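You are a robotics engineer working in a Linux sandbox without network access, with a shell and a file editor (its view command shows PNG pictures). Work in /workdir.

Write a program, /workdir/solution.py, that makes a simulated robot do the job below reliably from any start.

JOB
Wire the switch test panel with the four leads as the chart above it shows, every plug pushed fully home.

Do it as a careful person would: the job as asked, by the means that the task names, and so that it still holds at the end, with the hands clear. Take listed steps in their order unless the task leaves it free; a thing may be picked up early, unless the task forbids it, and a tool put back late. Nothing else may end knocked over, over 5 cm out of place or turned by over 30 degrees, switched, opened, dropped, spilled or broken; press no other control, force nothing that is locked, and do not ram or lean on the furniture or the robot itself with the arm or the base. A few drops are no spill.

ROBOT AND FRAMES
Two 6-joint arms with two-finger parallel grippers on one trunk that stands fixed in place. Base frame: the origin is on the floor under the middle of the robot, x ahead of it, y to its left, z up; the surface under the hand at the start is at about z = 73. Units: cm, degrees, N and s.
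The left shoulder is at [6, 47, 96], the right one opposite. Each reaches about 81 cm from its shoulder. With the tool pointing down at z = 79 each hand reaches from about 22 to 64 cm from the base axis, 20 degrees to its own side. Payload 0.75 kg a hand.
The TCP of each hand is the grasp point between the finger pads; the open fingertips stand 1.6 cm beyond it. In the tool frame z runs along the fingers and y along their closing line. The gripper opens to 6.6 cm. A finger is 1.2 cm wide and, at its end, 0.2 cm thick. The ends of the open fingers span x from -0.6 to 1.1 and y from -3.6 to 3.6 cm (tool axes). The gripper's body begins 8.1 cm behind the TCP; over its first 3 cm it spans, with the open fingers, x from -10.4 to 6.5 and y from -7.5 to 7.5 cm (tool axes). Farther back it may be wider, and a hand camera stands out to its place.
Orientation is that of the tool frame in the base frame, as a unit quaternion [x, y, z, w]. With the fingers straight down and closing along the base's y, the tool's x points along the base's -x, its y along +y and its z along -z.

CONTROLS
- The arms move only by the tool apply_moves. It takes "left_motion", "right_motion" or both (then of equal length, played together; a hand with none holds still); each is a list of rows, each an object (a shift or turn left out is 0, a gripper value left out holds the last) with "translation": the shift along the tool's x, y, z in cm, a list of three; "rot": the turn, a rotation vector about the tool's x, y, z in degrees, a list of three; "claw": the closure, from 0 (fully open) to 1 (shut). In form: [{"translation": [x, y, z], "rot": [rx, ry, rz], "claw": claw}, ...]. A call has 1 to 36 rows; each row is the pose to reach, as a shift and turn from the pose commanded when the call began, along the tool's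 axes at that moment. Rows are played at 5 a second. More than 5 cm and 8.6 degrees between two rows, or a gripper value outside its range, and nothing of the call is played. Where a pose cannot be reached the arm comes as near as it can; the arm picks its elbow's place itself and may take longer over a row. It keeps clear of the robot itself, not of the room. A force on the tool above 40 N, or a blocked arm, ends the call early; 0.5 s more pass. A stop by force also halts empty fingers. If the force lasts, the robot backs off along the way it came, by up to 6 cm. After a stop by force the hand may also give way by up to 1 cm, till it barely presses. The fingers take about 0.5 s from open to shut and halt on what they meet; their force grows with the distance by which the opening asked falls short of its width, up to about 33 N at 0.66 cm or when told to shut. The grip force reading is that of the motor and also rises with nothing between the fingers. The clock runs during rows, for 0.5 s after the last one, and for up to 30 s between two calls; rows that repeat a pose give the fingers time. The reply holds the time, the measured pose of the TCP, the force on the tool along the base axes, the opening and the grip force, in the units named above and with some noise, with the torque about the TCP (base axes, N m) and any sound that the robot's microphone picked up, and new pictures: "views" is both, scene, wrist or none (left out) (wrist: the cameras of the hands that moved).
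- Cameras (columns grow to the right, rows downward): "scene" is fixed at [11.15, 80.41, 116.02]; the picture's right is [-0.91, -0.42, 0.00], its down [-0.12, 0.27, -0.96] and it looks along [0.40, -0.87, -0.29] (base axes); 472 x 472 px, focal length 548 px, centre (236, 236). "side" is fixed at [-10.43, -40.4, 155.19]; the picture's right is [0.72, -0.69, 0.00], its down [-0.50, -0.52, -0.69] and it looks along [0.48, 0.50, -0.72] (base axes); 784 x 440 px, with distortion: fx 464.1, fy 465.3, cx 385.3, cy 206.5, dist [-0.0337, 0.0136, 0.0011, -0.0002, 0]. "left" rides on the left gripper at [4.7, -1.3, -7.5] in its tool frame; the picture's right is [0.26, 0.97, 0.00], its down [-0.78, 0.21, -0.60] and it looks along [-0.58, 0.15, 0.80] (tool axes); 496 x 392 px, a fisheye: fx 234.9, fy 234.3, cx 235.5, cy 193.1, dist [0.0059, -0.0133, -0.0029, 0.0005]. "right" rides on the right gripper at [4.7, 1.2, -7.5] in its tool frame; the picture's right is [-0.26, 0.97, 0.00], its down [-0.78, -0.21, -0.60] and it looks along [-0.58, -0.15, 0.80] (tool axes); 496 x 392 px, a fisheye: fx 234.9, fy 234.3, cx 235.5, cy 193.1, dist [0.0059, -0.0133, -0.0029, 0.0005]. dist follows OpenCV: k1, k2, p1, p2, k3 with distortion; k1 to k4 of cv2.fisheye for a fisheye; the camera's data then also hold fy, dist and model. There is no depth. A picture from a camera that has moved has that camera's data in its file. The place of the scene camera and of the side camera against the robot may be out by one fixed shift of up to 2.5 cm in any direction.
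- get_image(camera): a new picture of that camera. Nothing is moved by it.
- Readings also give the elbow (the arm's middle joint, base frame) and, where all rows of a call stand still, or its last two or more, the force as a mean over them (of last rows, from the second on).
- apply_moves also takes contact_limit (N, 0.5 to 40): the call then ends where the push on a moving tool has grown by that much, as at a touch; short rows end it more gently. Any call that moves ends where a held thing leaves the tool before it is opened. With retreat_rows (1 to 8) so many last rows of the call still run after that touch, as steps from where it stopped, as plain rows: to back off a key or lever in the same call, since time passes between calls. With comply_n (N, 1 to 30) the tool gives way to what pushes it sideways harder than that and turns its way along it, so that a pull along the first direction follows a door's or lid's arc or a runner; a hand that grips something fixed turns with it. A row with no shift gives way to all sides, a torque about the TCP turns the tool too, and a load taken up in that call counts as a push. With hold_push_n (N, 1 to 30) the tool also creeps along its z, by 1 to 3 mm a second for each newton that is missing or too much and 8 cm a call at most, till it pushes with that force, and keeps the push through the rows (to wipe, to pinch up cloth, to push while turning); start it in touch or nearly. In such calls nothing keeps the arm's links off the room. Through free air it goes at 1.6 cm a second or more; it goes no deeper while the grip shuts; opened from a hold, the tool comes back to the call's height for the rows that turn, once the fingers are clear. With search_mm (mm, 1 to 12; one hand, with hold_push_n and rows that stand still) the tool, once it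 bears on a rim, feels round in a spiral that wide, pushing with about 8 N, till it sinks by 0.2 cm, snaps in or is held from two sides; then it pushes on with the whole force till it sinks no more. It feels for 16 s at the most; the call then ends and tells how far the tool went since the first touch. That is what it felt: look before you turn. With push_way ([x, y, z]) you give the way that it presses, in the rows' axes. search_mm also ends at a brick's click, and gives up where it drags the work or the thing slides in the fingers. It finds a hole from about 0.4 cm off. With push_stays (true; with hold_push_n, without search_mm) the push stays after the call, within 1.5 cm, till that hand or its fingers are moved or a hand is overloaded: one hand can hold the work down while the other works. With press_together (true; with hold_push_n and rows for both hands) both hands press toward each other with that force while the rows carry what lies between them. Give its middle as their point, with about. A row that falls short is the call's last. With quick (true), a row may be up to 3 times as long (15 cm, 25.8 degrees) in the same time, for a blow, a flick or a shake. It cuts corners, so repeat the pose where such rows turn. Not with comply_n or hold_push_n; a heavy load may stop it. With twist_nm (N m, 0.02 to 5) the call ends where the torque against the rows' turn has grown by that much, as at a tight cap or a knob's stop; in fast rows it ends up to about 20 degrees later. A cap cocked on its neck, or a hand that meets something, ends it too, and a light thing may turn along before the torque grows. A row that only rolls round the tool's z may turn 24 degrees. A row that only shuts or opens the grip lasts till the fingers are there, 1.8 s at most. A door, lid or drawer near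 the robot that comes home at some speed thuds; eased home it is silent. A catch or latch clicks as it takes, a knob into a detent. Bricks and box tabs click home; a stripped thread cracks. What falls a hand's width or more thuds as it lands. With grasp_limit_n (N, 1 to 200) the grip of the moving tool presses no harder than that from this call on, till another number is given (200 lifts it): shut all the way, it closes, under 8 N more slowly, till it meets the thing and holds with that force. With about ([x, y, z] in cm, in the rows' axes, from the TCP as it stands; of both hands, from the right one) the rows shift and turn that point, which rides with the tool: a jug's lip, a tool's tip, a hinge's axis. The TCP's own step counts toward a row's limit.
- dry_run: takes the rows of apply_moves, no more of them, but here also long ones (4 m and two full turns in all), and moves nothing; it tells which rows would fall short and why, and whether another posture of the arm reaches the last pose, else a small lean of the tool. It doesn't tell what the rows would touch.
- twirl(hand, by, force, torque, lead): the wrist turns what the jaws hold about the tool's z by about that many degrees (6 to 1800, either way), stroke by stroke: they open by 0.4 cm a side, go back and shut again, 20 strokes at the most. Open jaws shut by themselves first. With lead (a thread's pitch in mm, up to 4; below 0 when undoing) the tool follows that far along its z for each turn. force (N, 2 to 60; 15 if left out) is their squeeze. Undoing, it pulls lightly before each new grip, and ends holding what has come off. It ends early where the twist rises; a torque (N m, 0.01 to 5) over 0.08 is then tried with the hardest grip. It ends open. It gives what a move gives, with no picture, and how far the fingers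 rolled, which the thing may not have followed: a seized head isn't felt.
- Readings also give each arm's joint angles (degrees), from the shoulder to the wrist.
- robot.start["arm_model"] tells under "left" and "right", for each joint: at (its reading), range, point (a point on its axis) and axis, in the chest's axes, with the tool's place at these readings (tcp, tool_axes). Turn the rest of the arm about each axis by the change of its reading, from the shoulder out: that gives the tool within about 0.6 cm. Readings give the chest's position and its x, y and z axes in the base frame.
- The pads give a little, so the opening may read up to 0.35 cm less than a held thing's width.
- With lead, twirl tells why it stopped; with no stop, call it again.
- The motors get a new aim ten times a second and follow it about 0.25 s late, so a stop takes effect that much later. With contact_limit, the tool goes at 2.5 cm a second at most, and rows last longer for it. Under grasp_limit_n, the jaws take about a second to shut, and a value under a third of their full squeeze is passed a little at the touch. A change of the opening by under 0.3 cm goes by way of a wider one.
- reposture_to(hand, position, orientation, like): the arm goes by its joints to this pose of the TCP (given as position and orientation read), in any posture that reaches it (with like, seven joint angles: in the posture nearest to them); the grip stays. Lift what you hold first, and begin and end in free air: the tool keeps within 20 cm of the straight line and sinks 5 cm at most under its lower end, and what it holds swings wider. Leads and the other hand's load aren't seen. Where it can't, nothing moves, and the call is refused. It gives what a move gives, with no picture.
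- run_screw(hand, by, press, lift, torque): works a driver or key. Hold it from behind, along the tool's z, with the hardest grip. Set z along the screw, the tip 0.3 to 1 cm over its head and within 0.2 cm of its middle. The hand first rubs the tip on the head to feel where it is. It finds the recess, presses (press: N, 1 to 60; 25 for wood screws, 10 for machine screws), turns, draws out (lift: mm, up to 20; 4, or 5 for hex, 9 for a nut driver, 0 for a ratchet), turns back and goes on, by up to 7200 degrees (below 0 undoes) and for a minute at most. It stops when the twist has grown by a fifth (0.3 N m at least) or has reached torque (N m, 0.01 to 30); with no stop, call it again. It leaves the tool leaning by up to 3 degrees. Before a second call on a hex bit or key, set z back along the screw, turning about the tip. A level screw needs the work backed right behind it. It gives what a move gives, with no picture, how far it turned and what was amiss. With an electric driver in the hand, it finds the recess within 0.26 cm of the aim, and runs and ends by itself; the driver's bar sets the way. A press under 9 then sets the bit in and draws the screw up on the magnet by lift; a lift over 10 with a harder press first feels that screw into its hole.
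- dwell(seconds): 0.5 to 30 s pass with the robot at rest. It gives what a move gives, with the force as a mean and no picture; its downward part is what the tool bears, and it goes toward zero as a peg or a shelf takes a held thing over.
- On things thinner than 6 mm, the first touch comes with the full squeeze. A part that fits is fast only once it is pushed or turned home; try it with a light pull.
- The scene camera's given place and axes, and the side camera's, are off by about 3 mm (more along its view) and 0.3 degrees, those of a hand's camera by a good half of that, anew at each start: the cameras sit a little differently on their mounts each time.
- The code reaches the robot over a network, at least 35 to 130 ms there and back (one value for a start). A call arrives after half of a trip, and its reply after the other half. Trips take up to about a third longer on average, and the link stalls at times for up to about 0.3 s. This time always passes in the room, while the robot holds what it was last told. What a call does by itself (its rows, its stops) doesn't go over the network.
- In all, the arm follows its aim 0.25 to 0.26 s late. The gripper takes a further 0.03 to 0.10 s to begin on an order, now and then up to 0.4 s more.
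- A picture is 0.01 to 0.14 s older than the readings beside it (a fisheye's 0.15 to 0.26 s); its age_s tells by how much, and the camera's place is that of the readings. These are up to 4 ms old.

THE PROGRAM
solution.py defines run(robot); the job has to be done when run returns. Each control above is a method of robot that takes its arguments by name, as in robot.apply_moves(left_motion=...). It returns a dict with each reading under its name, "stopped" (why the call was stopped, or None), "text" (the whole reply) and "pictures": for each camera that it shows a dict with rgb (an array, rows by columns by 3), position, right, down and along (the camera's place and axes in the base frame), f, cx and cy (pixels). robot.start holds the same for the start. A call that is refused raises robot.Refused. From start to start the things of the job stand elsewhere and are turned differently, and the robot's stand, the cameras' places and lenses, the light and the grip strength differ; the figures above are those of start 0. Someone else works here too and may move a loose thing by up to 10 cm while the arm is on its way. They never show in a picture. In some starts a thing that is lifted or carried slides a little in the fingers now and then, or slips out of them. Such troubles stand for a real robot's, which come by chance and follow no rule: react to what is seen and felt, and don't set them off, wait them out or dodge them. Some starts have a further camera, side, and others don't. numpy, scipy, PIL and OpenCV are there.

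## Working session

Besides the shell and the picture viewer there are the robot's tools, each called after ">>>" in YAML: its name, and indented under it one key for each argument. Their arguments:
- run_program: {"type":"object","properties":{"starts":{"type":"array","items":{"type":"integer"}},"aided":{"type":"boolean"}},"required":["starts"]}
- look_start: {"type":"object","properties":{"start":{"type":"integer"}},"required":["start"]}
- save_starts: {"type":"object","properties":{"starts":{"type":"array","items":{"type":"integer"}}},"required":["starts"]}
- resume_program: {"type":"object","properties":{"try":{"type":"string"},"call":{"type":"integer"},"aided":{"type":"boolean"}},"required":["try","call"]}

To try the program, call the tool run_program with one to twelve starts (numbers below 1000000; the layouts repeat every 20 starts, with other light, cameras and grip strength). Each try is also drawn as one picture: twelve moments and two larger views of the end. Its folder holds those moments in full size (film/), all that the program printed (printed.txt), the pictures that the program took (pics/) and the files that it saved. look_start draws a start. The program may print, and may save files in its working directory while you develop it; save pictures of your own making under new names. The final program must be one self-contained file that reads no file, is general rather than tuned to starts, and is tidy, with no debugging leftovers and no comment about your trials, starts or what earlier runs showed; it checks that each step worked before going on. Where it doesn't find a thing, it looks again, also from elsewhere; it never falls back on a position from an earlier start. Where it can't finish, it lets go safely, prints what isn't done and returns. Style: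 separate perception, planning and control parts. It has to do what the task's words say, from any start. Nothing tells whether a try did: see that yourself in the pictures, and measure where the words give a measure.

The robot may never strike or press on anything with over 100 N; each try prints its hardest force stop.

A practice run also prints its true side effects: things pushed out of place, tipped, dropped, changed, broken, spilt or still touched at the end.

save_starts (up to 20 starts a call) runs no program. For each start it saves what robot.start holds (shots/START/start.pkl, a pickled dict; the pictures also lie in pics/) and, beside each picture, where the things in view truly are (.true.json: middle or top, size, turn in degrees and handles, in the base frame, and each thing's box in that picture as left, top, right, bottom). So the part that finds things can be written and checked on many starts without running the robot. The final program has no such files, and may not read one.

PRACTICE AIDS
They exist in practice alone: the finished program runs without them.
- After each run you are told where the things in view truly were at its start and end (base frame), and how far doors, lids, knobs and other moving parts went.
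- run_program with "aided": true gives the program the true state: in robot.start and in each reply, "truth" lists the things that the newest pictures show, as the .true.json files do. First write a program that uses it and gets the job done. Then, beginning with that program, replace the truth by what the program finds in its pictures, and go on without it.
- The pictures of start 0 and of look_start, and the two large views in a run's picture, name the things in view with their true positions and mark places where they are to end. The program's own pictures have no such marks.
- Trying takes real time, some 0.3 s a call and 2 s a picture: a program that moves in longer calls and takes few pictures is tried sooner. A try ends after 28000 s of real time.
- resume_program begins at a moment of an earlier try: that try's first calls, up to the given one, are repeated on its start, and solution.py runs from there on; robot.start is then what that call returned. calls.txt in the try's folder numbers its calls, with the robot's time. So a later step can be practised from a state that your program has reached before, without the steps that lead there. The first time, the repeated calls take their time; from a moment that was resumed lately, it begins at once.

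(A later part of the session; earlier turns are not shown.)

>>> run_program:
  starts: [30,31,32,33]
  aided: true

```text
start 30: the program ran to its end; ended at 1025 s after 604 calls; force stops 0; side effects: none; picture: runs/013_start30/film.png
truly, at the start (base frame, cm): red test lead middle [25.0, 9.1, 73.4]; red plug middle [35.3, 12.2, 73.7], turned -91.0 degrees; red plug middle [35.2, 5.3, 73.6], turned -91.0 degrees; yellow test lead middle [30.4, 41.0, 73.3]; yellow plug middle [41.2, 40.9, 73.6], turned -109.0 degrees; yellow plug middle [39.0, 34.5, 73.6], turned -109.0 degrees; blue test lead middle [31.1, -6.2, 73.3]; blue plug middle [41.8, -4.9, 73.6], turned -101.0 degrees; blue plug middle [40.5, -11.6, 73.6], turned -101.0 degrees; black test lead middle [32.8, 11.3, 73.3]; black plug middle [39.3, 19.9, 73.6], turned -55.0 degrees; black plug middle [43.1, 14.3, 73.6], turned -55.0 degrees
truly, at the end (base frame, cm): red test lead middle [39.8, 32.4, 76.0]; red plug middle [48.6, 27.5, 78.0], turned -90.0 degrees; red plug middle [48.6, 37.0, 78.0], turned -90.0 degrees; yellow test lead middle [38.6, 22.9, 74.6]; yellow plug middle [48.6, 22.1, 78.0], turned -91.0 degrees; yellow plug middle [37.6, 26.9, 73.7], turned -136.0 degrees; blue test lead middle [39.2, 9.1, 75.7]; blue plug middle [48.6, 16.5, 78.0], turned -90.0 degrees; blue plug middle [48.6, 2.0, 78.0], turned -89.0 degrees; black test lead middle [36.3, 3.7, 74.7]; black plug middle [39.0, 18.2, 73.7], turned -34.0 degrees; black plug middle [48.6, -3.5, 78.0], turned -89.0 degrees; rubber stamp middle [30.0, -74.8, 93.9], turned 180.0 degrees; ink pad middle [17.0, -77.8, 90.8], turned -180.0 degrees
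Trying again: the yellow plug has been moved.
Trying again: the yellow plug didn't go in.
Trying again: the yellow plug is no longer where it was.
Stopped: no way was found to the remaining plugs.
Not done: 1 yellow plug(s) not plugged in; 1 black plug(s) not plugged in

start 31: the program ran to its end; ended at 991 s after 475 calls; force stops 0; side effects: none; picture: runs/013_start31/film.png
truly, at the start (base frame, cm): red test lead middle [38.7, -12.9, 73.3]; red plug middle [48.5, -8.4, 73.6], turned -84.0 degrees; red plug middle [49.2, -15.2, 73.6], turned -84.0 degrees; yellow test lead middle [37.0, 31.1, 73.3]; yellow plug middle [47.7, 32.2, 73.6], turned -103.0 degrees; yellow plug middle [46.2, 25.5, 73.6], turned -103.0 degrees; blue test lead middle [26.2, -16.9, 73.3]; blue plug middle [36.5, -13.6, 73.7], turned -91.0 degrees; blue plug middle [36.4, -20.4, 73.6], turned -91.0 degrees; black test lead middle [33.0, 16.2, 73.3]; black plug middle [43.7, 16.9, 73.6], turned -105.0 degrees; black plug middle [42.0, 10.3, 73.6], turned -104.0 degrees
truly, at the end (base frame, cm): red test lead middle [45.2, 21.2, 75.8]; red plug middle [53.6, 17.5, 78.0], turned -90.0 degrees; red plug middle [53.6, 27.0, 78.0], turned -89.0 degrees; yellow test lead middle [45.9, 5.0, 76.0]; yellow plug middle [53.6, -2.5, 78.0], turned -91.0 degrees; yellow plug middle [53.6, 11.9, 78.0], turned -89.0 degrees; blue test lead middle [40.3, 9.6, 74.9]; blue plug middle [43.3, 21.3, 73.8], turned -55.0 degrees; blue plug middle [53.6, 6.5, 78.0], turned -89.0 degrees; black test lead middle [44.9, -18.4, 76.4]; black plug middle [53.6, -23.0, 78.0], turned -91.0 degrees; black plug middle [53.6, -13.5, 78.0], turned -90.0 degrees
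Stopped: no way was found to the remaining plugs.
Not done: 1 blue plug(s) not plugged in

start 32: the program ran to its end; ended at 889 s after 488 calls; force stops 0; side effects: none; picture: runs/013_start32/film.png
truly, at the start (base frame, cm): red test lead middle [32.0, -13.9, 73.3]; red plug middle [40.5, -7.4, 73.6], turned -70.0 degrees; red plug middle [42.7, -13.7, 73.6], turned -70.0 degrees; yellow test lead middle [34.2, 29.5, 73.3]; yellow plug middle [45.0, 29.3, 73.6], turned -110.0 degrees; yellow plug middle [42.7, 22.9, 73.6], turned -110.0 degrees; blue test lead middle [30.6, -20.7, 73.4]; blue plug middle [41.3, -22.3, 73.7], turned -116.0 degrees; blue plug middle [38.3, -28.1, 73.6], turned -116.0 degrees; black test lead middle [29.1, 7.3, 73.3]; black plug middle [38.0, 13.3, 73.6], turned -74.0 degrees; black plug middle [39.9, 6.8, 73.6], turned -74.0 degrees
truly, at the end (base frame, cm): red test lead middle [38.7, 22.2, 76.0]; red plug middle [48.6, 27.0, 78.0], turned -90.0 degrees; red plug middle [48.6, 17.5, 78.0], turned -89.0 degrees; yellow test lead middle [39.1, 8.7, 75.4]; yellow plug middle [34.3, 16.9, 73.7], turned -140.0 degrees; yellow plug middle [48.6, 12.0, 78.0], turned 90.0 degrees; blue test lead middle [38.1, -7.5, 74.4]; blue plug middle [47.2, -6.0, 73.7], turned -104.0 degrees; blue plug middle [48.6, -8.0, 78.0], turned -89.0 degrees; black test lead middle [40.0, -18.2, 76.0]; black plug middle [48.6, -23.0, 78.0], turned -90.0 degrees; black plug middle [48.6, -13.5, 78.0], turned -90.0 degrees; thumb nut middle [48.0, 60.0, 73.6], turned -90.0 degrees
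Trying again: the blue plug didn't go in.
Stopped: no way was found to the remaining plugs.
Not done: 1 yellow plug(s) not plugged in; 1 blue plug(s) not plugged in

start 33: the program ran to its end; ended at 1181 s after 652 calls; force stops 4, the hardest at 40 N; side effects: none; picture: runs/013_start33/film.png
truly, at the start (base frame, cm): red test lead middle [29.5, -0.6, 73.3]; red plug middle [39.9, 2.1, 73.6], turned -93.0 degrees; red plug middle [39.6, -4.4, 73.6], turned -93.0 degrees; yellow test lead middle [35.4, 28.2, 73.3]; yellow plug middle [45.4, 24.3, 73.6], turned -130.0 degrees; yellow plug middle [41.0, 19.0, 73.6], turned -130.0 degrees; blue test lead middle [40.7, -9.5, 73.3]; blue plug middle [51.5, -9.2, 73.6], turned -107.0 degrees; blue plug middle [49.5, -15.7, 73.6], turned -107.0 degrees; black test lead middle [39.6, 10.1, 73.3]; black plug middle [48.0, 16.8, 73.6], turned -70.0 degrees; black plug middle [50.3, 10.5, 73.6], turned -70.0 degrees
truly, at the end (base frame, cm): red test lead middle [44.4, 20.4, 74.7]; red plug middle [45.0, 11.6, 73.7], turned 169.0 degrees; red plug middle [53.6, 17.5, 78.0], turned -89.0 degrees; yellow test lead middle [43.9, 4.7, 76.2]; yellow plug middle [53.6, 12.0, 78.0], turned -89.0 degrees; yellow plug middle [53.5, -2.5, 78.0], turned -91.0 degrees; blue test lead middle [43.1, -6.1, 74.8]; blue plug middle [51.6, -8.4, 73.7], turned -128.0 degrees; blue plug middle [53.6, -8.0, 78.0], turned -90.0 degrees; black test lead middle [45.3, -18.3, 75.7]; black plug middle [53.6, -23.0, 78.0], turned -90.0 degrees; black plug middle [53.6, -13.5, 78.0], turned -90.0 degrees; thumb nut middle [53.0, 60.0, 73.6], turned -90.0 degrees
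Trying again: the black plug didn't go in.
Trying again: the left arm was stopped: stopped in row 1 (left hand): the force on the tool passed its limit at 40 N (the readings are from after the stop); the commanded pose is now the measured one.
Trying again: the left arm was stopped: None.
Trying again: the left arm was stopped: None.
Trying again: the right arm was stopped: stopped in row 3 (right hand): the force on the tool passed its limit at 40 N (the readings are from after the stop); the commanded pose is now the measured one.
Stopped: no way was found to the remaining plugs.
Not done: 1 red plug(s) not plugged in; 1 yellow plug(s) not plugged in; 1 blue plug(s) not plugged in
```

```bash
cd /workdir; grep -v "inhand\|   plug " runs/013_start30/notes.txt | cut -c1-330
```

```text
[17] SCENE t=101 sim=46 13 views []  red:(-14.8,0.2,0.7,-2|0.96) (-15.0,-6.6,0.7,-2|0.93) yellow:(-11.2,22.6,0.6,-18|0.94) (-9.0,29.0,0.7,-17|0.89) blue:(-8.4,-16.9,0.7,-12|0.96) (-9.8,-23.5,0.7,-12|0.95) black:(-10.8,7.7,0.6,35|0.89) (-6.9,2.1,0.5,35|0.88)
[17] MOVE t=103 yellow [-11.16  22.61] -18 left tilt 40  open 3.2  -> (array([-16.,  12.]), -20)
[18] SETBACK the yellow plug has been moved
[19]   withdraw the yellow plug has been moved
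[26] SCENE t=169 sim=100 4 views []  red:(-14.8,0.2,0.7,-2|0.90) (-15.0,-6.7,0.7,-1|0.94) yellow:(-9.0,29.1,0.6,-18|0.91) (-11.2,22.6,0.6,-18|0.89) blue:(-8.4,-16.9,0.7,-11|0.94) (-9.7,-23.6,0.6,-11|0.93) black:(-10.8,7.7,0.5,36|0.89) (-7.0,2.0,0.6,37|0.79)
[26] MOVE t=171 yellow [-11.15  22.6 ] -18 left tilt 33  open 3.2 FOULED -> (array([-17.5,  28. ]), -60)
[32]   took 1.21 [-0.01 -0.01  0.75]
[42] SCENE t=258 sim=144 4 views []  red:(-14.8,0.2,0.7,-2|0.93) (-15.0,-6.7,0.6,-1|0.93) yellow:(-17.6,28.0,0.7,-59|0.93) (-8.9,29.5,0.6,-49|0.90) blue:(-8.4,-16.9,0.7,-11|0.95) (-9.7,-23.6,0.7,-11|0.94) black:(-10.9,7.8,0.5,37|0.88) (-7.0,2.0,0.6,38|0.81)
[42] MOVE t=259 red [-14.84   0.19] -2 left tilt 40  open 3.2  -> 1
[47]   took 1.17 [-0.01 -0.16  0.12]
[54]    lined -1.41/-.17/.01 -.97/-.08/.07 -.63/.04/-.18 -.54/.11/-.14 -.52/-.05/-.08 -.45/.04/-.01
[70]    ! ['heard: snap']
[71]    pushed -.35/-.04/.07 -.21/-.10/.14 -.11/-.04/-.01 .09/.09/.07 .21/-.01/.05 .41/-.02/.01 .64/.01/-.01 .92/.01/-.04 1.01/.01/-.04 1.12/-.02/-.09 1.16/-.01/-.14 1.25/-.01/-.14 1.30/-.01/-.15 1.34/-.02/-.17 1.55/-.05/-.17 1.68/-.03/-.14 1.72/-.05/-.16
[71]   PUSH True roll 0.0 q [ 34.  27. 121. -99.  23. 129.]
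[80] SCENE t=391 sim=204 4 views [1]  red:(-14.3,-5.4,0.7,-67|0.92) yellow:(-17.6,28.0,0.8,-59|0.94) (-8.9,29.5,0.6,-50|0.87) blue:(-8.4,-16.9,0.7,-11|0.95) (-9.7,-23.6,0.6,-11|0.92) black:(-10.8,7.8,0.5,36|0.88) (-7.0,2.0,0.5,38|0.79)
[80] MOVE t=395 red [-14.3   -5.41] -67 left tilt 40  open 3.2 FOULED -> 0
[85]   took 1.18 [-0.05 -0.23  0.41]
[90]    lined -1.17/.05/.09 -.97/-.02/-.04 -.58/-.09/.03 -.52/-.03/.03
[104]    ! ['heard: snap']
[105]    pushed -.23/-.01/-.01 -.06/-.00/.02 .12/-.01/.04 .25/-.04/.05 .43/.00/-.01 .55/.00/-.05 .65/-.01/-.08 .79/-.03/-.04 .96/-.01/-.04 1.02/-.03/-.02 1.11/-.01/-.04 1.21/-.03/-.05 1.43/-.04/.02 1.48/-.03/.02 1.61/-.00/-.01
[105]   PUSH True roll -15.0 q [ 12.  23. 134.  -8. -21.  28.]
[114] SCENE t=513 sim=264 4 views [0, 1]  yellow:(-17.6,28.0,0.8,-59|0.93) (-8.9,29.5,0.6,-49|0.86) blue:(-8.3,-16.9,0.6,-11|0.95) (-9.7,-23.6,0.6,-11|0.92) black:(-10.8,7.8,0.5,38|0.88) (-7.0,2.0,0.6,37|0.80)
[114] MOVE t=514 black [-7.01  2.03] 37 left tilt 40  open 3.2  -> (array([-16., -18.]), -40)
[119]   took 1.19 [ 0.04 -0.03  0.21]
[129] SCENE t=597 sim=306 4 views [0, 1]  yellow:(-17.6,28.0,0.8,-59|0.94) (-8.9,29.5,0.6,-50|0.86) blue:(-8.3,-16.9,0.7,-11|0.95) (-9.7,-23.6,0.6,-11|0.95) black:(-15.5,-18.0,0.6,-53|0.90) (-10.8,7.6,0.5,43|0.90)
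[129] MOVE t=598 blue [ -8.35 -16.9 ] -11 left tilt 40  open 3.2  -> 3
[134]   took 1.19 [-0.09 -0.15 -0.2 ]
[138]    lined -1.14/.02/.12 -.80/.10/.04 -.49/.03/-.00
[153]    ! ['heard: snap']
[154]    pushed -.45/.07/.01 -.26/.03/-.09 -.07/-.03/-.02 .06/.02/-.01 .23/-.02/.02 .41/.03/-.05 .53/-.01/-.09 .69/.01/-.11 .86/-.00/-.08 .96/-.01/-.10 .99/-.04/-.10 1.03/-.03/-.09 1.07/-.04/-.09 1.14/-.02/-.10 1.45/-.02/.13 1.53/-.05/.09
[154]   PUSH True roll 0.0 q [ 47.  35. 104. -72.  31. 110.]
[163] SCENE t=730 sim=364 4 views [0, 1, 3]  yellow:(-17.6,28.0,0.8,-59|0.94) (-8.9,29.5,0.6,-50|0.87) blue:(-9.8,-20.7,0.6,-69|0.93) black:(-10.8,7.6,0.5,36|0.89) (-12.5,-10.5,0.6,-36|0.80)
[163] MOVE t=731 blue [ -9.84 -20.69] -69 left tilt 46  open 3.2  -> 5
[168]   took 1.18 [ 0.05 -0.07 -0.01]
[178]    lined -1.64/.28/-.31 -1.54/.12/-.31 -1.26/.09/-.14 -.87/-.11/.05 -.42/-.17/.09 -.27/-.14/.13 -.63/.14/-.25 -.45/.09/.00 -.38/.23/.13
[189]    pushed -.26/.04/-.18 -.08/.02/-.16 -.01/.01/-.12 .21/.08/-.04 .29/.01/-.02 .36/-.00/-.06 .37/-.06/-.07 .38/-.08/-.07 .39/-.10/-.08 .40/-.09/-.09 .41/-.12/-.12
[189]   PUSH False roll 0.0 q [ 59.  52.  71. 124. -47. -82.]
[196]    poor fix in 0 38 3
[199]    poor fix in 0 36 2
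[200]    lined -1.49/.30/-.10 -1.36/.06/-.10 -.91/-.08/-.02 -.50/.03/.09 -.42/.01/-.04 -.57/.19/-.55 -.39/-.05/.06 -.31/-.13/.10 -.40/-.05/.12 -.48/-.09/-.09
[212]    pushed -.50/.04/-.13 -.34/.16/-.13 -.23/.08/.01 -.01/-.01/.12 .05/-.09/-.00 .26/.07/-.01 .28/.03/.01 .33/.01/.01 .33/-.04/-.02 .34/-.06/-.02 .35/-.08/-.04 .38/-.08/-.04
[212]   PUSH False roll 0.0 q [ 59.  52.  71. 125. -47. -82.]
[219]    lined -1.47/.17/-.21 -1.30/-.22/-.10 -.93/.06/-.13 -.81/.13/-.05 -.66/-.02/-.08 -.46/.02/-.04
[229]    pushed -.32/-.01/-.12 -.15/.09/-.10 .03/-.00/.02 .16/.04/.00 .17/-.11/-.10 .17/-.12/-.11 .18/-.12/-.12 .20/-.15/-.15 .21/-.20/-.25 .21/-.17/-.28
[229]   PUSH False roll 0.0 q [ 58.  53.  69. 130. -46. -89.]
[234]    lined -1.29/.09/-.22 -1.07/-.06/-.14 -.71/-.07/.04 -.45/-.01/.01
[245]    pushed -.46/-.01/-.15 -.24/.14/-.13 -.12/-.09/-.00 .05/-.05/.04 .07/-.06/.05 .16/-.01/.07 .17/-.02/.06 .18/-.03/.06 .19/-.03/.06 .21/-.04/.06 .22/-.06/.03
[245]   PUSH False roll 0.0 q [ 58.  52.  70. 130. -46. -88.]
[251]    lined -1.36/-.05/-.09 -1.11/-.22/-.15 -.97/.08/-.25 -.74/.01/-.06 -.31/.13/.07
[260]    pushed -.30/-.08/-.12 -.16/.07/-.15 -.04/.05/-.07 .05/.01/.01 .06/-.01/-.02 .04/-.06/-.03 .05/-.08/-.04 .05/-.10/-.05 .06/-.10/-.05
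[260]   PUSH False roll 0.0 q [ 58.  51.  71. 130. -46. -88.]
[266]    lined -1.51/.02/.06 -1.21/.11/-.02 -1.02/.05/-.13 -.67/-.08/-.03 -.45/.02/.02
[277]    pushed -.50/.06/-.02 -.26/.09/.01 -.18/-.09/-.09 -.02/-.17/-.04 .13/-.04/-.08 .12/-.04/-.10 .13/-.04/-.13 .14/-.04/-.13 .15/-.05/-.13 .15/-.05/-.13 .16/-.05/-.13
[277]   PUSH False roll 0.0 q [ 58.  53.  69. 131. -47. -89.]
[284]    lined -1.32/.06/-.05 -.99/-.29/-.08 -.73/-.02/-.24 -.44/-.08/-.05 -.41/.02/-.08 -.18/-.05/.07
[293]    pushed -.09/-.04/-.14 .02/.03/-.18 .14/.13/-.20 .26/.06/-.04 .26/-.03/.04 .26/-.05/.05 .27/-.05/.05 .27/-.08/.01 .28/-.09/.01
[293]   PUSH False roll 0.0 q [ 58.  52.  70. 131. -45. -88.]
[302]    lined -1.33/.13/-.06 -1.17/.06/.02 -.91/.01/-.06 -.63/.03/-.09 -.55/-.17/-.17 -.50/.18/-.21 -.60/.04/-.22 -.36/.01/.17
[318]    ! ['heard: snap']
[319]    pushed -.30/.04/.13 -.15/.02/.06 .03/-.03/-.08 .18/.06/-.08 .24/.01/-.05 .25/.01/-.08 .27/-.00/-.08 .45/.12/-.10 .64/.12/-.10 .91/.10/-.11 .96/.11/-.11 1.00/.12/-.09 1.03/.11/-.09 1.09/.14/-.10 1.15/.09/-.08 1.42/.10/-.09 1.54/.11/-.08
[319]   PUSH True roll 0.0 q [ 57.  53.  66. 132. -47. -91.]
[328] SCENE t=1218 sim=550 4 views [0, 1, 3, 5]  yellow:(-17.7,28.0,0.9,-59|0.94) (-8.9,29.5,0.6,-49|0.86) black:(-10.9,7.6,0.5,22|0.87) (-11.1,-5.8,0.6,-16|0.79)
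[328] MOVE t=1218 black [-11.08  -5.78] -16 left tilt 40  open 2.5  -> 6
[334]   took 1.17 [-0.19 -0.19  1.49]
[343]    poor fix in 0 23 -1
[344]    lined -1.31/-.23/.03 -.82/-.04/-.21 -.47/-.31/.32 -.69/.39/-.19 -.33/-.07/.17 -.54/.32/-.09 -.44/.15/-.05 -.52/.02/.19 -.48/.10/-.17
[356]    pushed -.31/-.06/-.08 -.17/.08/-.17 .01/-.08/-.04 .03/-.13/-.02 .06/-.16/-.02 .06/-.16/-.02 .09/-.16/-.02 .09/-.15/-.03 .10/-.16/-.04 .37/-.01/.03 .47/-.01/.02 .64/-.01/.03
[356]   PUSH False roll -15.0 q [ 59.  54.  67. -55.  35. 104.]
[370]    lined -1.18/.17/.24 -.99/.14/.14 -.66/.00/-.10 -.42/-.05/-.02 -.44/-.06/-.22 -.31/-.10/-.02 -.19/-.09/.15 -.21/-.01/.26 -.41/-.18/.14 -.26/-.08/.19 -.44/.15/-.34 -.36/.13/-.41 -.29/-.15/.30
[383]    ! ['heard: snap']
[384]    pushed -.22/-.05/-.02 -.07/.04/-.05 -.02/.05/-.18 .08/.11/-.24 .13/.12/-.23 .23/.12/-.23 .27/.12/-.23 .35/.12/-.25 .64/.11/-.25 .77/.11/-.26 .83/.09/-.25 1.00/.08/-.25 1.20/.13/-.21 1.25/.09/-.24
[384]   PUSH True roll -15.0 q [ 58.  56.  62. -49.  39.  99.]
[393] SCENE t=1464 sim=645 4 views [0, 1, 3, 5, 6]  yellow:(-17.7,28.0,0.9,-59|0.94) (-8.9,29.5,0.6,-50|0.87) black:(-11.1,6.1,0.5,57|0.87)
[393] MOVE t=1468 yellow [-8.87 29.47] -50 left tilt 40  open 3.2  -> 2
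[398]   took 1.22 [-0.1  -0.29 -0.15]
[403]    lined -1.18/.36/-.03 -1.07/.16/-.15 -.75/.00/-.08 -.51/-.13/-.00
[418]    ! ['heard: snap']
[419]    pushed -.44/.17/.01 -.24/.08/.02 -.10/.07/.01 .06/-.01/.01 .08/-.05/-.10 .09/-.05/-.12 .11/-.04/-.15 .43/.02/-.01 .56/.02/.05 .73/.03/.04 .82/.01/.04 .93/.03/.04 .98/.03/.04 1.20/.06/.11 1.35/.05/.11 1.35/.05/.10
[419]   PUSH True roll 0.0 q [ 40.  31. 111. -73.  26. 107.]
[428] SCENE t=1578 sim=707 4 views [0, 1, 2, 3, 5, 6]  yellow:(-16.0,20.8,0.7,88|0.94) black:(-11.0,6.1,0.5,56|0.71)
[428] MOVE t=1581 yellow [-16.04  20.83] 88 left tilt 40  open 3.2 FOULED -> 4
[433]   took 1.22 [-0.03 -0.14  0.01]
[439]    lined -1.42/.12/-.21 -1.24/.05/-.09 -.88/-.06/-.04 -.55/-.05/.01 -.51/.04/-.01
[448]    pushed -.32/.00/.05 -.20/-.08/.04 -.09/.02/.01 -.09/-.04/-.01 -.09/-.06/-.04 -.08/-.06/-.05 -.07/-.07/-.05 -.03/-.09/-.07 -.03/-.10/-.08
[448]   PUSH False roll 0.0 q [ 54.  44.  85. 128. -39. -87.]
[453]    lined -1.18/.10/.12 -.99/-.04/.05 -.68/.09/-.02 -.44/-.04/-.02
[462]    pushed -.30/.01/.01 -.17/-.11/-.04 -.09/-.09/-.00 -.08/-.10/-.02 -.07/-.10/-.04 -.07/-.10/-.06 -.06/-.10/-.06 -.06/-.13/-.10 -.05/-.14/-.12
[462]   PUSH False roll 0.0 q [ 54.  44.  85. 127. -39. -86.]
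[468]    lined -1.32/.01/-.06 -.97/.15/-.17 -.73/-.08/.02 -.51/-.03/.04 -.50/-.01/.01
[477]    pushed -.31/-.11/-.03 -.16/-.06/.04 -.04/-.00/-.01 -.04/-.06/-.09 -.02/-.07/-.09 -.03/-.09/-.10 -.02/-.09/-.11 -.02/-.08/-.11 -.01/-.08/-.11
[477]   PUSH False roll 0.0 q [ 54.  45.  85. 126. -39. -86.]
[483]    lined -1.41/-.02/.07 -1.20/-.14/-.01 -.95/-.04/-.04 -.55/-.04/-.04 -.48/-.03/.06
[492]    pushed -.26/.04/.03 -.09/-.04/-.02 -.07/-.09/-.04 -.06/-.11/-.06 -.06/-.10/-.09 -.04/-.12/-.11 -.03/-.14/-.11 .00/-.17/-.14 -.01/-.16/-.16
[492]   PUSH False roll 0.0 q [ 54.  44.  85. 130. -39. -89.]
[497]    lined -1.26/.03/-.00 -1.06/-.06/.07 -.73/-.00/-.00 -.55/.01/-.02
[507]    pushed -.49/-.10/-.02 -.24/.07/.03 -.09/-.17/-.03 -.07/-.17/-.06 -.05/-.18/-.09 -.04/-.18/-.10 -.03/-.19/-.13 -.04/-.17/-.18 -.04/-.17/-.20 -.03/-.14/-.22
[507]   PUSH False roll 0.0 q [ 54.  44.  85. 129. -38. -88.]
[512]    lined -1.33/-.07/.01 -1.01/.13/-.05 -.76/.04/-.07 -.48/-.08/.04
[521]    pushed -.42/.02/.03 -.24/-.02/-.02 -.09/-.07/.02 -.07/-.08/.02 -.06/-.09/-.02 -.06/-.10/-.02 -.05/-.10/-.03 -.05/-.11/-.03 -.04/-.12/-.04
[521]   PUSH False roll 0.0 q [ 54.  45.  84. 130. -39. -89.]
[526]    lined -1.33/.01/-.10 -.95/.10/-.10 -.63/.02/-.03 -.48/-.01/.03
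[535]    pushed -.34/-.05/.04 -.27/-.02/.02 -.08/.03/.08 -.07/-.02/-.05 -.07/-.04/-.07 -.08/-.04/-.07 -.07/-.04/-.07 -.06/-.06/-.08 -.06/-.06/-.08
[535]   PUSH False roll 0.0 q [ 54.  45.  84. 131. -39. -89.]
[540]    lined -1.33/-.18/.08 -1.04/-.00/-.17 -.66/.04/-.02 -.43/.00/-.01
[550]    pushed -.44/-.00/.07 -.27/-.02/.02 -.15/.07/.03 -.06/.00/-.07 -.06/-.04/-.08 -.04/-.05/-.07 -.06/-.06/-.06 -.05/-.06/-.06 -.04/-.06/-.07 -.03/-.09/-.06
[550]   PUSH False roll 0.0 q [ 54.  44.  84. 132. -40. -91.]
[551] SETBACK the yellow plug didn't go in
[562] SCENE t=1990 sim=879 4 views [0, 1, 2, 3, 5, 6]  yellow:(-15.8,17.6,0.7,95|0.96) black:(-11.1,6.1,0.5,57|0.77)
[562] MOVE t=1995 yellow [-15.77  17.63] 95 left tilt 40  open 3.2 FOULED -> 4
[564] SETBACK the yellow plug is no longer where it was
[565]   withdraw the yellow plug is no longer where it was
[572] SCENE t=2056 sim=925 4 views [0, 1, 2, 3, 5, 6]  yellow:(-12.3,14.7,0.7,132|0.84) black:(-11.2,6.2,0.7,57|0.83)
[572] MOVE none
[588] SCENE t=2126 sim=973 12 views [0, 1, 2, 3, 5, 6]  yellow:(-12.3,14.7,0.8,131|0.84) black:(-11.0,6.1,0.6,57|0.87)
[588] MOVE none
[604] SCENE t=2200 sim=1024 12 views [0, 1, 2, 3, 5, 6]  yellow:(-12.3,14.7,0.8,131|0.84) black:(-11.0,6.1,0.6,58|0.86)
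[604] MOVE none
[604] END t=2205
```

```bash
cd /workdir && for s in 31 32; do echo == $s; grep -v "inhand\|   plug \|lined\|pushed\|heard\|took" runs/013_start$s/notes.txt | cut -c1-300; done
```

```text
== 31
[8] SCENE t=50 sim=21 6 views []  red:(-6.7,-10.5,0.6,7|0.93) (-5.9,-17.2,0.6,6|0.92) yellow:(-9.0,23.6,0.7,-12|0.95) (-7.4,30.3,0.7,-13|0.94) blue:(-18.9,-22.4,0.9,-0|0.92) (-18.7,-15.6,0.8,-1|0.88) black:(-13.2,8.4,0.6,-14|0.95) (-11.5,15.0,0.6,-14|0.94)
[8] MOVE t=51 black [-13.15   8.4 ] -14 left tilt 40  open 3.2  -> (array([-20.5,  -6. ]), -40)
[23] SCENE t=128 sim=65 4 views []  red:(-6.7,-10.5,0.7,7|0.90) (-5.9,-17.2,0.6,6|0.91) yellow:(-9.0,23.7,0.7,-13|0.94) (-7.4,30.3,0.7,-13|0.92) blue:(-18.8,-22.4,0.8,-0|0.90) (-18.7,-15.6,0.8,-1|0.87) black:(-20.4,-5.9,0.7,-56|0.97) (-11.5,14.5,0.6,18|0.92)
[23] MOVE t=130 yellow [-9.   23.65] -13 left tilt 40  open 3.2  -> 2
[50]   PUSH True roll 0.0 q [ 46.  45.  83. 129. -35. -93.]
[59] SCENE t=264 sim=126 4 views [2]  red:(-6.7,-10.5,0.7,7|0.91) (-5.9,-17.2,0.6,6|0.91) yellow:(-7.2,28.9,0.7,50|0.93) blue:(-18.8,-22.4,0.8,-0|0.88) (-18.8,-15.6,0.9,-1|0.90) black:(-20.4,-5.9,0.7,-57|0.97) (-11.5,14.5,0.6,18|0.88)
[59] MOVE t=264 yellow [-7.22 28.89] 50 left tilt 40  open 3.2  -> 4
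[85]   PUSH True roll -15.0 q [ 53.  60.  53. -38.  39.  85.]
[94] SCENE t=380 sim=185 4 views [2, 4]  red:(-6.7,-10.5,0.7,7|0.91) (-5.9,-17.2,0.6,6|0.92) blue:(-18.8,-22.4,0.8,-1|0.89) (-18.8,-15.6,0.9,-1|0.90) black:(-20.4,-5.9,0.6,-57|0.97) (-11.5,14.5,0.6,18|0.92)
[94] MOVE t=381 black [-11.51  14.49] 18 left tilt 40  open 3.2  -> (array([-20.5,   2. ]), 0)
[109] SCENE t=453 sim=223 4 views [2, 4]  red:(-6.7,-10.5,0.7,7|0.91) (-5.9,-17.2,0.6,6|0.91) blue:(-18.8,-22.4,0.8,-0|0.89) (-18.7,-15.7,0.7,-0|0.87) black:(-20.4,1.9,0.6,-2|0.89) (-20.7,-6.0,0.6,-15|0.89)
[109] MOVE t=454 red [ -6.71 -10.52] 7 right tilt 40  open 3.2  -> (array([-19.,  10.]), 80)
[124] SCENE t=538 sim=269 4 views [2, 4]  red:(-18.7,9.9,0.8,82|0.92) (-5.9,-16.6,0.6,-41|0.92) blue:(-16.8,-8.6,0.8,13|0.93) (-18.7,-22.3,0.9,-13|0.90) black:(-20.8,-6.0,0.6,-14|0.67) (-20.4,1.9,0.7,-3|0.67)
[124] MOVE t=539 red [-18.71   9.93] 82 left tilt 40  open 2.5  -> 1
[151]   PUSH True roll 0.0 q [ 40.  38.  93. 130. -28. -96.]
[160] SCENE t=699 sim=337 4 views [1, 2, 4]  red:(-9.9,-10.4,0.7,-59|0.93) blue:(-14.4,2.4,0.7,31|0.94) (-18.4,-22.0,0.8,-46|0.91) black:(-20.2,0.4,0.6,26|0.70) (-20.4,2.1,0.7,-3|0.68)
[160] MOVE t=699 red [ -9.85 -10.44] -59 left tilt 46  open 3.2  -> 0
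[186]   PUSH True roll 0.0 q [ 31.  33. 113.  77. -23. -49.]
[205] SCENE t=922 sim=438 12 views [0, 1, 2, 4]  blue:(-20.7,-9.3,0.9,-77|0.97) (-12.7,18.0,0.8,35|0.69) black:(-20.0,0.2,0.2,20|0.60) (-20.4,2.2,0.7,-2|0.58)
[205] MOVE t=924 blue [-20.69  -9.31] -77 left tilt 46  open 3.2  -> 3
[235]   PUSH False roll 0.0 q [ 52.  50.  76. 115. -41. -78.]
[258]   PUSH True roll 0.0 q [ 53.  52.  76. 107. -42. -70.]
[267] SCENE t=1122 sim=539 4 views [0, 1, 2, 3, 4]  blue:(-11.9,19.2,0.8,33|0.73) black:(-20.3,0.1,0.2,18|0.70) (-20.4,2.2,0.7,-2|0.68)
[267] MOVE none
[283] SCENE t=1206 sim=589 12 views [0, 1, 2, 3, 4] {2: 0.26811652764483296} blue:(-11.9,19.2,0.8,32|0.76) black:(-21.1,-0.3,0.2,12|0.66) (-20.4,2.2,0.7,-2|0.61)
[283] AGAIN ('yellow', 2)
[296]   PUSH False roll -0.0 q [ 46.  44.  84. -53.  35.  89.]
[315] SCENE t=1333 sim=662 12 views [0, 1, 2, 3, 4] {2: 0.26197675854328006} blue:(-11.9,19.2,0.9,32|0.76) black:(-20.7,-0.2,0.2,14|0.68) (-36.7,-14.5,0.6,-89|0.60)
[315] AGAIN ('yellow', 2)
[329]   PUSH False roll -1.0 q [ 46.  44.  84. -53.  35.  90.]
[348] SCENE t=1462 sim=735 12 views [0, 1, 2, 3, 4]  blue:(-11.9,19.2,0.8,32|0.75) black:(-20.9,-0.3,0.2,13|0.68) (-20.3,2.2,0.7,-2|0.58)
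[348] MOVE t=1469 black [-20.86  -0.27] 13 right tilt 46  open 1.9  -> 6
[372]   PUSH False roll 0.0 q [ 47.  41.  96. -78.  32. 113.]
[396]   PUSH True roll 0.0 q [ 46.  42.  94. -78.  32. 114.]
[405] SCENE t=1626 sim=826 4 views [0, 1, 2, 3, 4, 6]  blue:(-11.8,19.2,0.8,33|0.73) black:(-19.0,1.9,0.6,70|0.96)
[405] MOVE t=1626 black [-19.04   1.93] 70 right tilt 40  open 3.2  -> 7
[434]   PUSH True roll 0.0 q [ 34.  33. 106. 108. -24. -79.]
[443] SCENE t=1763 sim=894 4 views [0, 1, 2, 3, 4, 6, 7]  blue:(-11.8,19.2,0.8,35|0.74)
[443] MOVE none
[459] SCENE t=1841 sim=942 12 views [0, 1, 2, 3, 4, 6, 7] {2: 0.26564994226299965} blue:(-11.8,19.2,0.8,34|0.76)
[459] MOVE none
[475] SCENE t=1916 sim=990 12 views [0, 1, 2, 3, 4, 6, 7]  blue:(-11.9,19.2,0.9,34|0.76)
[475] MOVE none
[475] END t=1922
== 32
[8] SCENE t=49 sim=21 6 views []  red:(-7.4,-15.8,0.6,19|0.90) (-9.6,-9.5,0.6,20|0.90) yellow:(-7.4,21.0,0.6,-19|0.88) (-5.1,27.5,0.6,-18|0.85) blue:(-11.9,-30.1,0.8,-26|0.96) (-8.9,-24.2,0.7,-26|0.95) black:(-12.1,11.3,0.5,16|0.90) (-10.2,4.7,0.5,15|0.87)
[8] MOVE t=51 yellow [-7.42 21.03] -19 left tilt 40  open 3.2  -> (array([-19.,   6.]), -60)
[25] SCENE t=130 sim=68 4 views []  red:(-7.5,-15.8,0.6,19|0.88) (-9.6,-9.5,0.6,20|0.90) yellow:(-18.8,5.6,0.5,-69|0.97) (-5.3,26.8,0.6,16|0.86) blue:(-11.9,-30.1,0.8,-26|0.94) (-8.9,-24.2,0.7,-27|0.91) black:(-12.1,11.3,0.6,17|0.89) (-10.3,4.7,0.5,15|0.83)
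[25] MOVE t=131 yellow [-5.3  26.83] 16 left tilt 40  open 3.2  -> (array([-7., 28.]), 0)
[40] SCENE t=216 sim=111 4 views []  red:(-7.5,-15.8,0.6,20|0.88) (-9.6,-9.6,0.6,20|0.88) yellow:(-18.6,5.9,0.5,-76|0.96) (-7.2,27.9,0.6,12|0.85) blue:(-11.8,-30.1,0.8,-26|0.93) (-8.9,-24.2,0.6,-27|0.93) black:(-12.1,11.3,0.5,16|0.91) (-10.3,4.7,0.5,15|0.84)
[40] MOVE t=218 red [-9.62 -9.55] 20 right tilt 40  open 3.2  -> (array([-8.5, -2. ]), 0)
[55] SCENE t=292 sim=149 4 views []  red:(-7.4,-15.3,0.6,-20|0.85) (-8.7,-1.7,0.7,8|0.79) yellow:(-18.6,5.9,0.5,-76|0.96) (-7.2,27.9,0.6,12|0.86) blue:(-11.9,-30.1,0.8,-26|0.93) (-8.9,-24.2,0.7,-27|0.93) black:(-12.2,11.3,0.5,16|0.90) (-10.3,4.7,0.5,17|0.83)
[55] MOVE t=293 red [-8.68 -1.68] 8 left tilt 40  open 3.2  -> 0
[85]   PUSH True roll 0.0 q [ 32.  27. 119. -87.  20. 119.]
[94] SCENE t=433 sim=209 4 views [0]  red:(-16.4,1.1,0.5,-78|0.87) yellow:(-6.9,27.9,0.6,11|0.82) (-16.7,7.3,0.7,-69|0.79) blue:(-11.9,-30.1,0.7,-26|0.95) (-8.9,-24.2,0.6,-26|0.93) black:(-12.1,11.3,0.5,15|0.91) (-10.3,4.7,0.5,16|0.84)
[94] MOVE t=436 red [-16.41   1.07] -78 left tilt 40  open 3.2 FOULED -> 1
[122]   PUSH True roll 0.0 q [ 44.  35. 105. 109. -28. -69.]
[131] SCENE t=560 sim=276 4 views [0, 1]  yellow:(-7.2,27.9,0.7,13|0.85) (-16.7,7.3,0.7,-66|0.95) blue:(-11.8,-30.1,0.7,-26|0.95) (-8.9,-24.2,0.7,-26|0.94) black:(-12.1,11.3,0.5,15|0.90) (-10.3,4.8,0.5,15|0.85)
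[131] MOVE t=561 blue [ -8.89 -24.23] -26 right tilt 40  open 3.2  -> (array([ -7., -10.]), 0)
[146] SCENE t=632 sim=313 4 views [0, 1]  yellow:(-7.2,27.9,0.7,13|0.85) (-16.7,7.3,0.7,-66|0.95) blue:(-11.6,-29.7,0.8,-48|0.96) (-7.0,-10.1,0.7,11|0.92) black:(-12.2,11.3,0.5,16|0.90) (-10.3,4.8,0.5,14|0.84)
[146] MOVE t=633 black [-10.25   4.76] 14 right tilt 40  open 3.2  -> 6
[175]   PUSH True roll 0.0 q [ 49.  39.  96. -64.  36.  97.]
[184] SCENE t=761 sim=371 4 views [0, 1, 6]  yellow:(-13.1,4.7,0.7,-53|0.96) (-7.2,27.7,0.7,24|0.87) blue:(-11.6,-29.7,0.7,-48|0.96) (-7.0,-10.1,0.6,11|0.81) black:(-13.2,11.7,0.5,75|0.92)
[184] MOVE t=761 black [-13.22  11.7 ] 75 right tilt 46  open 3.2  -> 7
[214]   PUSH True roll 0.0 q [ 40.  32. 115.  80. -24. -53.]
[223] SCENE t=947 sim=448 4 views [0, 1, 6, 7]  yellow:(-20.0,-17.4,0.6,-160|0.96) (-14.7,3.1,0.6,132|0.81) blue:(-11.6,-29.7,0.7,-47|0.95) (-7.1,-10.1,0.6,12|0.92)
[223] MOVE t=948 yellow [-20.04 -17.35] -160 right tilt 40  open 3.2  -> 2
[252]   PUSH True roll 40.0 q [ 59.  64.  52. -56.  23. 115.]
[261] SCENE t=1088 sim=521 4 views [0, 1, 2, 6, 7]  yellow:(-15.1,14.1,0.6,118|0.92) blue:(-11.6,-29.7,0.8,-48|0.95) (-7.9,-9.0,0.6,27|0.92)
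[261] MOVE t=1090 blue [-11.64 -29.73] -48 right tilt 40  open 3.2  -> 5
[291]   PUSH True roll 0.0 q [ 53.  45.  84. 121. -35. -85.]
[300] SCENE t=1221 sim=589 4 views [0, 1, 2, 5, 6, 7]  yellow:(-15.1,14.2,0.5,118|0.92) blue:(-3.7,-7.7,0.7,-21|0.83)
[300] MOVE t=1223 blue [-3.75 -7.75] -21 left tilt 46  open 3.2  -> 3
[318]   PUSH False roll 0.0 q [ 57.  46.  88. -70.  43. 115.]
[329]    poor fix in 1 26 4
[337]   PUSH False roll 0.0 q [ 57.  46.  88. -71.  42. 115.]
[352]   PUSH False roll 0.0 q [ 57.  46.  87. -68.  42. 112.]
[366]   PUSH False roll 0.0 q [ 57.  46.  88. -69.  42. 114.]
[384]   PUSH False roll 0.0 q [ 57.  46.  88. -68.  41. 113.]
[407]   PUSH False roll 0.0 q [ 57.  46.  87. -66.  42. 110.]
[423]   PUSH False roll 0.0 q [ 57.  46.  88. -69.  41. 114.]
[443]   PUSH False roll 0.0 q [ 57.  45.  88. -68.  43. 111.]
[444] SETBACK the blue plug didn't go in
[449]   withdraw the blue plug didn't go in
[456] SCENE t=1798 sim=794 4 views [0, 1, 2, 5, 6, 7]  yellow:(-15.4,14.8,0.6,129|0.92) blue:(-3.0,-8.0,0.7,-14|0.83)
[456] MOVE none
[472] SCENE t=1875 sim=842 12 views [0, 1, 2, 5, 6, 7]  yellow:(-15.5,14.8,0.7,129|0.95) blue:(-3.0,-8.0,0.7,-15|0.82)
[472] MOVE none
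[488] SCENE t=1943 sim=888 12 views [0, 1, 2, 5, 6, 7]  yellow:(-15.5,14.8,0.7,129|0.94) blue:(-2.9,-8.0,0.7,-14|0.82)
[488] MOVE none
[488] END t=1946
```

```bash
cd /workdir && for s in 33; do echo == $s; grep -v "inhand\|   plug \|lined\|pushed\|heard\|took" runs/013_start$s/notes.txt | cut -c1-300; done
```

```text
== 33
[8] SCENE t=51 sim=21 6 views []  red:(-15.6,-6.4,0.6,-3|0.91) (-15.2,0.2,0.5,-3|0.91) yellow:(-14.1,17.3,0.6,-40|0.91) (-9.7,22.5,0.6,-39|0.82) blue:(-5.7,-17.7,0.7,-17|0.89) (-3.6,-11.2,0.6,-17|0.82) black:(-7.2,14.8,0.5,21|0.87) (-4.7,8.4,0.5,19|0.86)
[8] MOVE t=52 blue [ -5.73 -17.72] -17 right tilt 40  open 3.2  -> (array([ -7., -28.]), -20)
[23] SCENE t=131 sim=66 4 views []  red:(-15.6,-6.4,0.6,-3|0.91) (-15.2,0.1,0.5,-3|0.92) yellow:(-14.1,17.3,0.6,-40|0.92) (-9.7,22.5,0.6,-39|0.82) blue:(-6.9,-27.9,0.6,-25|0.92) (-3.6,-11.6,0.7,15|0.85) black:(-7.2,14.8,0.5,20|0.86) (-4.8,8.4,0.5,19|0.84)
[23] MOVE t=133 black [-4.77  8.39] 19 left tilt 40  open 3.2  -> (array([-22., -12.]), -80)
[38] SCENE t=225 sim=111 4 views []  red:(-15.6,-6.4,0.6,-3|0.92) (-15.3,0.2,0.6,-3|0.89) yellow:(-14.1,17.3,0.6,-40|0.92) (-9.7,22.5,0.7,-39|0.81) blue:(-6.8,-27.9,0.5,-26|0.87) (-3.6,-11.6,0.7,14|0.84) black:(-21.9,-11.9,0.4,-82|0.91) (-7.5,13.1,0.5,36|0.87)
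[38] MOVE t=226 black [-21.92 -11.94] -82 right tilt 40  open 3.2  -> 6
[66]   PUSH False roll 0.0 q [ 44.  42.  86. 129. -32. -89.]
[83]   PUSH False roll 0.0 q [ 45.  42.  89. 122. -31. -82.]
[99]   PUSH False roll 0.0 q [ 45.  42.  88. 124. -32. -83.]
[122]   PUSH False roll 0.0 q [ 44.  42.  87. 126. -32. -86.]
[145]   PUSH False roll 0.0 q [ 46.  42.  89. 120. -32. -79.]
[176]   PUSH False roll 0.0 q [ 44.  42.  87. 126. -32. -87.]
[192]   PUSH False roll 0.0 q [ 45.  43.  89. 121. -32. -80.]
[214]   PUSH False roll 0.0 q [ 45.  42.  87. 124. -33. -84.]
[215] SETBACK the black plug didn't go in
[226] SCENE t=766 sim=320 4 views []  red:(-15.6,-6.4,0.6,-2|0.92) (-15.2,0.1,0.5,-2|0.93) yellow:(-14.1,17.3,0.6,-40|0.92) (-9.7,22.5,0.7,-39|0.81) blue:(-6.9,-27.9,0.6,-25|0.92) (-3.6,-11.6,0.7,15|0.84) black:(-21.8,-11.7,0.6,-70|0.88) (-11.7,6.2,0.5,6|0.87)
[226] MOVE t=767 black [-21.8  -11.68] -70 right tilt 33  open 3.2  -> 6
[256]   PUSH True roll -15.0 q [ 45.  51.  68. -39.  56.  70.]
[265] SCENE t=907 sim=382 4 views [6]  red:(-15.6,-6.4,0.6,-2|0.90) (-13.9,-1.5,0.6,-5|0.89) yellow:(-14.1,17.3,0.6,-40|0.92) (-9.7,22.5,0.7,-39|0.80) blue:(-6.8,-27.9,0.6,-26|0.88) (-3.6,-11.6,0.7,15|0.82) black:(-11.8,5.4,0.5,51|0.87)
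[265] MOVE t=907 black [-11.8    5.39] 51 right tilt 40  open 3.2  -> 7
[292]   PUSH True roll 0.0 q [ 35.  35. 104. -75.  24. 111.]
[301] SCENE t=1025 sim=443 4 views [6, 7]  red:(-15.6,-6.4,0.6,-2|0.93) (-14.0,-1.8,0.6,-6|0.90) yellow:(-14.1,17.3,0.6,-40|0.91) (-9.7,22.5,0.6,-39|0.81) blue:(-6.8,-27.9,0.6,-28|0.87) (-3.6,-11.6,0.7,15|0.85)
[301] MOVE t=1027 red [-13.96  -1.77] -6 left tilt 40  open 3.2  -> (array([-17.5,  10. ]), 0)
[316] SCENE t=1097 sim=482 4 views [6, 7]  red:(-15.7,-5.8,0.6,-27|0.90) (-17.4,9.9,0.5,16|0.89) yellow:(-14.1,17.3,0.6,-40|0.92) (-9.7,22.5,0.7,-39|0.83) blue:(-6.8,-27.9,0.6,-28|0.88) (-3.6,-11.6,0.7,15|0.84)
[316] MOVE t=1097 yellow [-14.09  17.27] -40 left tilt 40  open 3.2  -> 4
[345]    ! ['stopped in row 1 (left hand): the force on the tool passed its limit at 40 N (the readings are from after the stop); the commanded pose is now the measured one']
[345] SETBACK the left arm was stopped: stopped in row 1 (left hand): the force on the tool passed its limit at 40 N (the readings are from after the stop); the commanded pose is now the measured one
[346]    ! ['stopped in row 4 (left hand): the force on the tool passed its limit at 40 N (the readings are from after the stop); the commanded pose is now the measured one']
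[347]    ! ['stopped in row 4 (left hand): the force on the tool passed its limit at 40 N (the readings are from after the stop); the commanded pose is now the measured one']
[348]   withdraw the left arm was stopped: stopped in row 1 (left hand): the force on the tool passed its limit at 40 N (the readings are from after the stop); the commanded pose is now the measured one
[365] SCENE t=1278 sim=571 12 views [6, 7]  red:(-16.9,9.6,0.6,21|0.94) (-15.6,-5.8,0.6,-26|0.93) yellow:(-9.9,17.5,0.6,66|0.94) blue:(-7.0,-27.9,0.7,-28|0.92) (-3.6,-11.6,0.7,15|0.85)
[365] MOVE t=1278 yellow [-9.9  17.46] 66 left tilt 40  open 3.2  -> 2
[366]    ! ["left hand out of reach, approached as far as the arm can: row 13 (row 13: the arm can't take that pose from this posture; short by 0.8 cm and 2.0 degrees)"]
[366] SETBACK the left arm was stopped: None
[383] SCENE t=1366 sim=622 12 views [6, 7]  red:(-16.9,9.6,0.6,21|0.95) (-15.6,-5.8,0.7,-26|0.94) yellow:(-9.9,17.4,0.6,66|0.95) blue:(-6.9,-27.9,0.7,-28|0.93) (-3.5,-11.6,0.6,15|0.84)
[383] MOVE t=1367 yellow [-9.9  17.44] 66 left tilt 46  open 3.2  -> 2
[410]   PUSH True roll 0.0 q [ 49.  45.  86. -69.  33.  97.]
[429] SCENE t=1518 sim=706 12 views [2, 6, 7]  red:(-16.9,9.6,0.6,21|0.94) (-15.6,-5.8,0.7,-26|0.93) blue:(-6.9,-27.8,0.7,-28|0.92) (-3.6,-11.6,0.6,15|0.84)
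[429] MOVE t=1519 red [-16.89   9.57] 21 left tilt 40  open 3.2  -> 1
[430]    ! ["left hand out of reach, approached as far as the arm can: row 14 (row 14: the arm can't take that pose from this posture; short by 1.1 cm and 3.0 degrees)"]
[430] SETBACK the left arm was stopped: None
[447] SCENE t=1599 sim=758 12 views [2, 6, 7]  red:(-16.9,9.6,0.6,21|0.95) (-15.6,-5.8,0.7,-26|0.93) blue:(-7.0,-27.9,0.7,-28|0.93) (-3.6,-11.6,0.7,14|0.84)
[447] MOVE t=1601 red [-15.61  -5.79] -26 left tilt 40  open 3.2  -> 1
[475]   PUSH True roll 0.0 q [ 43.  39.  95. -64.  27.  89.]
[494] SCENE t=1769 sim=846 12 views [1, 2, 6, 7]  red:(-9.9,9.9,0.7,-103|0.77) blue:(-6.9,-27.9,0.7,-28|0.93) (-3.6,-11.6,0.7,15|0.84)
[494] MOVE t=1771 blue [ -6.95 -27.85] -28 right tilt 40  open 3.2  -> 5
[524]   PUSH False roll 0.0 q [ 49.  49.  75. -53.  40.  93.]
[526]    ! ['stopped in row 3 (right hand): the force on the tool passed its limit at 40 N (the readings are from after the stop); the commanded pose is now the measured one']
[526] SETBACK the right arm was stopped: stopped in row 3 (right hand): the force on the tool passed its limit at 40 N (the readings are from after the stop); the commanded pose is now the measured one
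[531]   withdraw the right arm was stopped: stopped in row 3 (right hand): the force on the tool passed its limit at 40 N (the readings are from after the stop); the commanded pose is now the measured one
[548] SCENE t=1982 sim=947 12 views [1, 2, 6, 7]  red:(-10.0,9.9,0.7,-100|0.75) blue:(-6.1,-27.7,0.7,-28|0.94) (-3.6,-11.4,0.7,22|0.85)
[548] MOVE t=1985 blue [ -6.12 -27.67] -28 right tilt 46  open 3.2  -> 5
[572]   PUSH False roll 0.0 q [ 50.  49.  78. 118. -37. -77.]
[599]   PUSH True roll 0.0 q [ 50.  50.  78. 112. -37. -72.]
[605]    ! ["right hand out of reach, approached as far as the arm can: row 11 (row 11: the arm can't take that pose from this posture; short by 0.9 cm and 3.0 degrees)"]
[605]   withdraw the right arm was stopped: None
[620] SCENE t=2205 sim=1075 12 views [1, 2, 5, 6, 7]  red:(-9.8,9.9,0.6,-105|0.77) blue:(-3.7,-10.3,0.8,-38|0.74)
[620] MOVE none
[636] SCENE t=2280 sim=1126 12 views [1, 2, 5, 6, 7]  red:(-9.8,9.9,0.6,-104|0.77) blue:(-3.6,-10.3,0.8,-39|0.74)
[636] MOVE none
[652] SCENE t=2356 sim=1180 12 views [1, 2, 5, 6, 7]  red:(-9.9,9.9,0.7,-104|0.77) blue:(-3.6,-10.3,0.7,-38|0.73)
[652] MOVE none
[652] END t=2358
```

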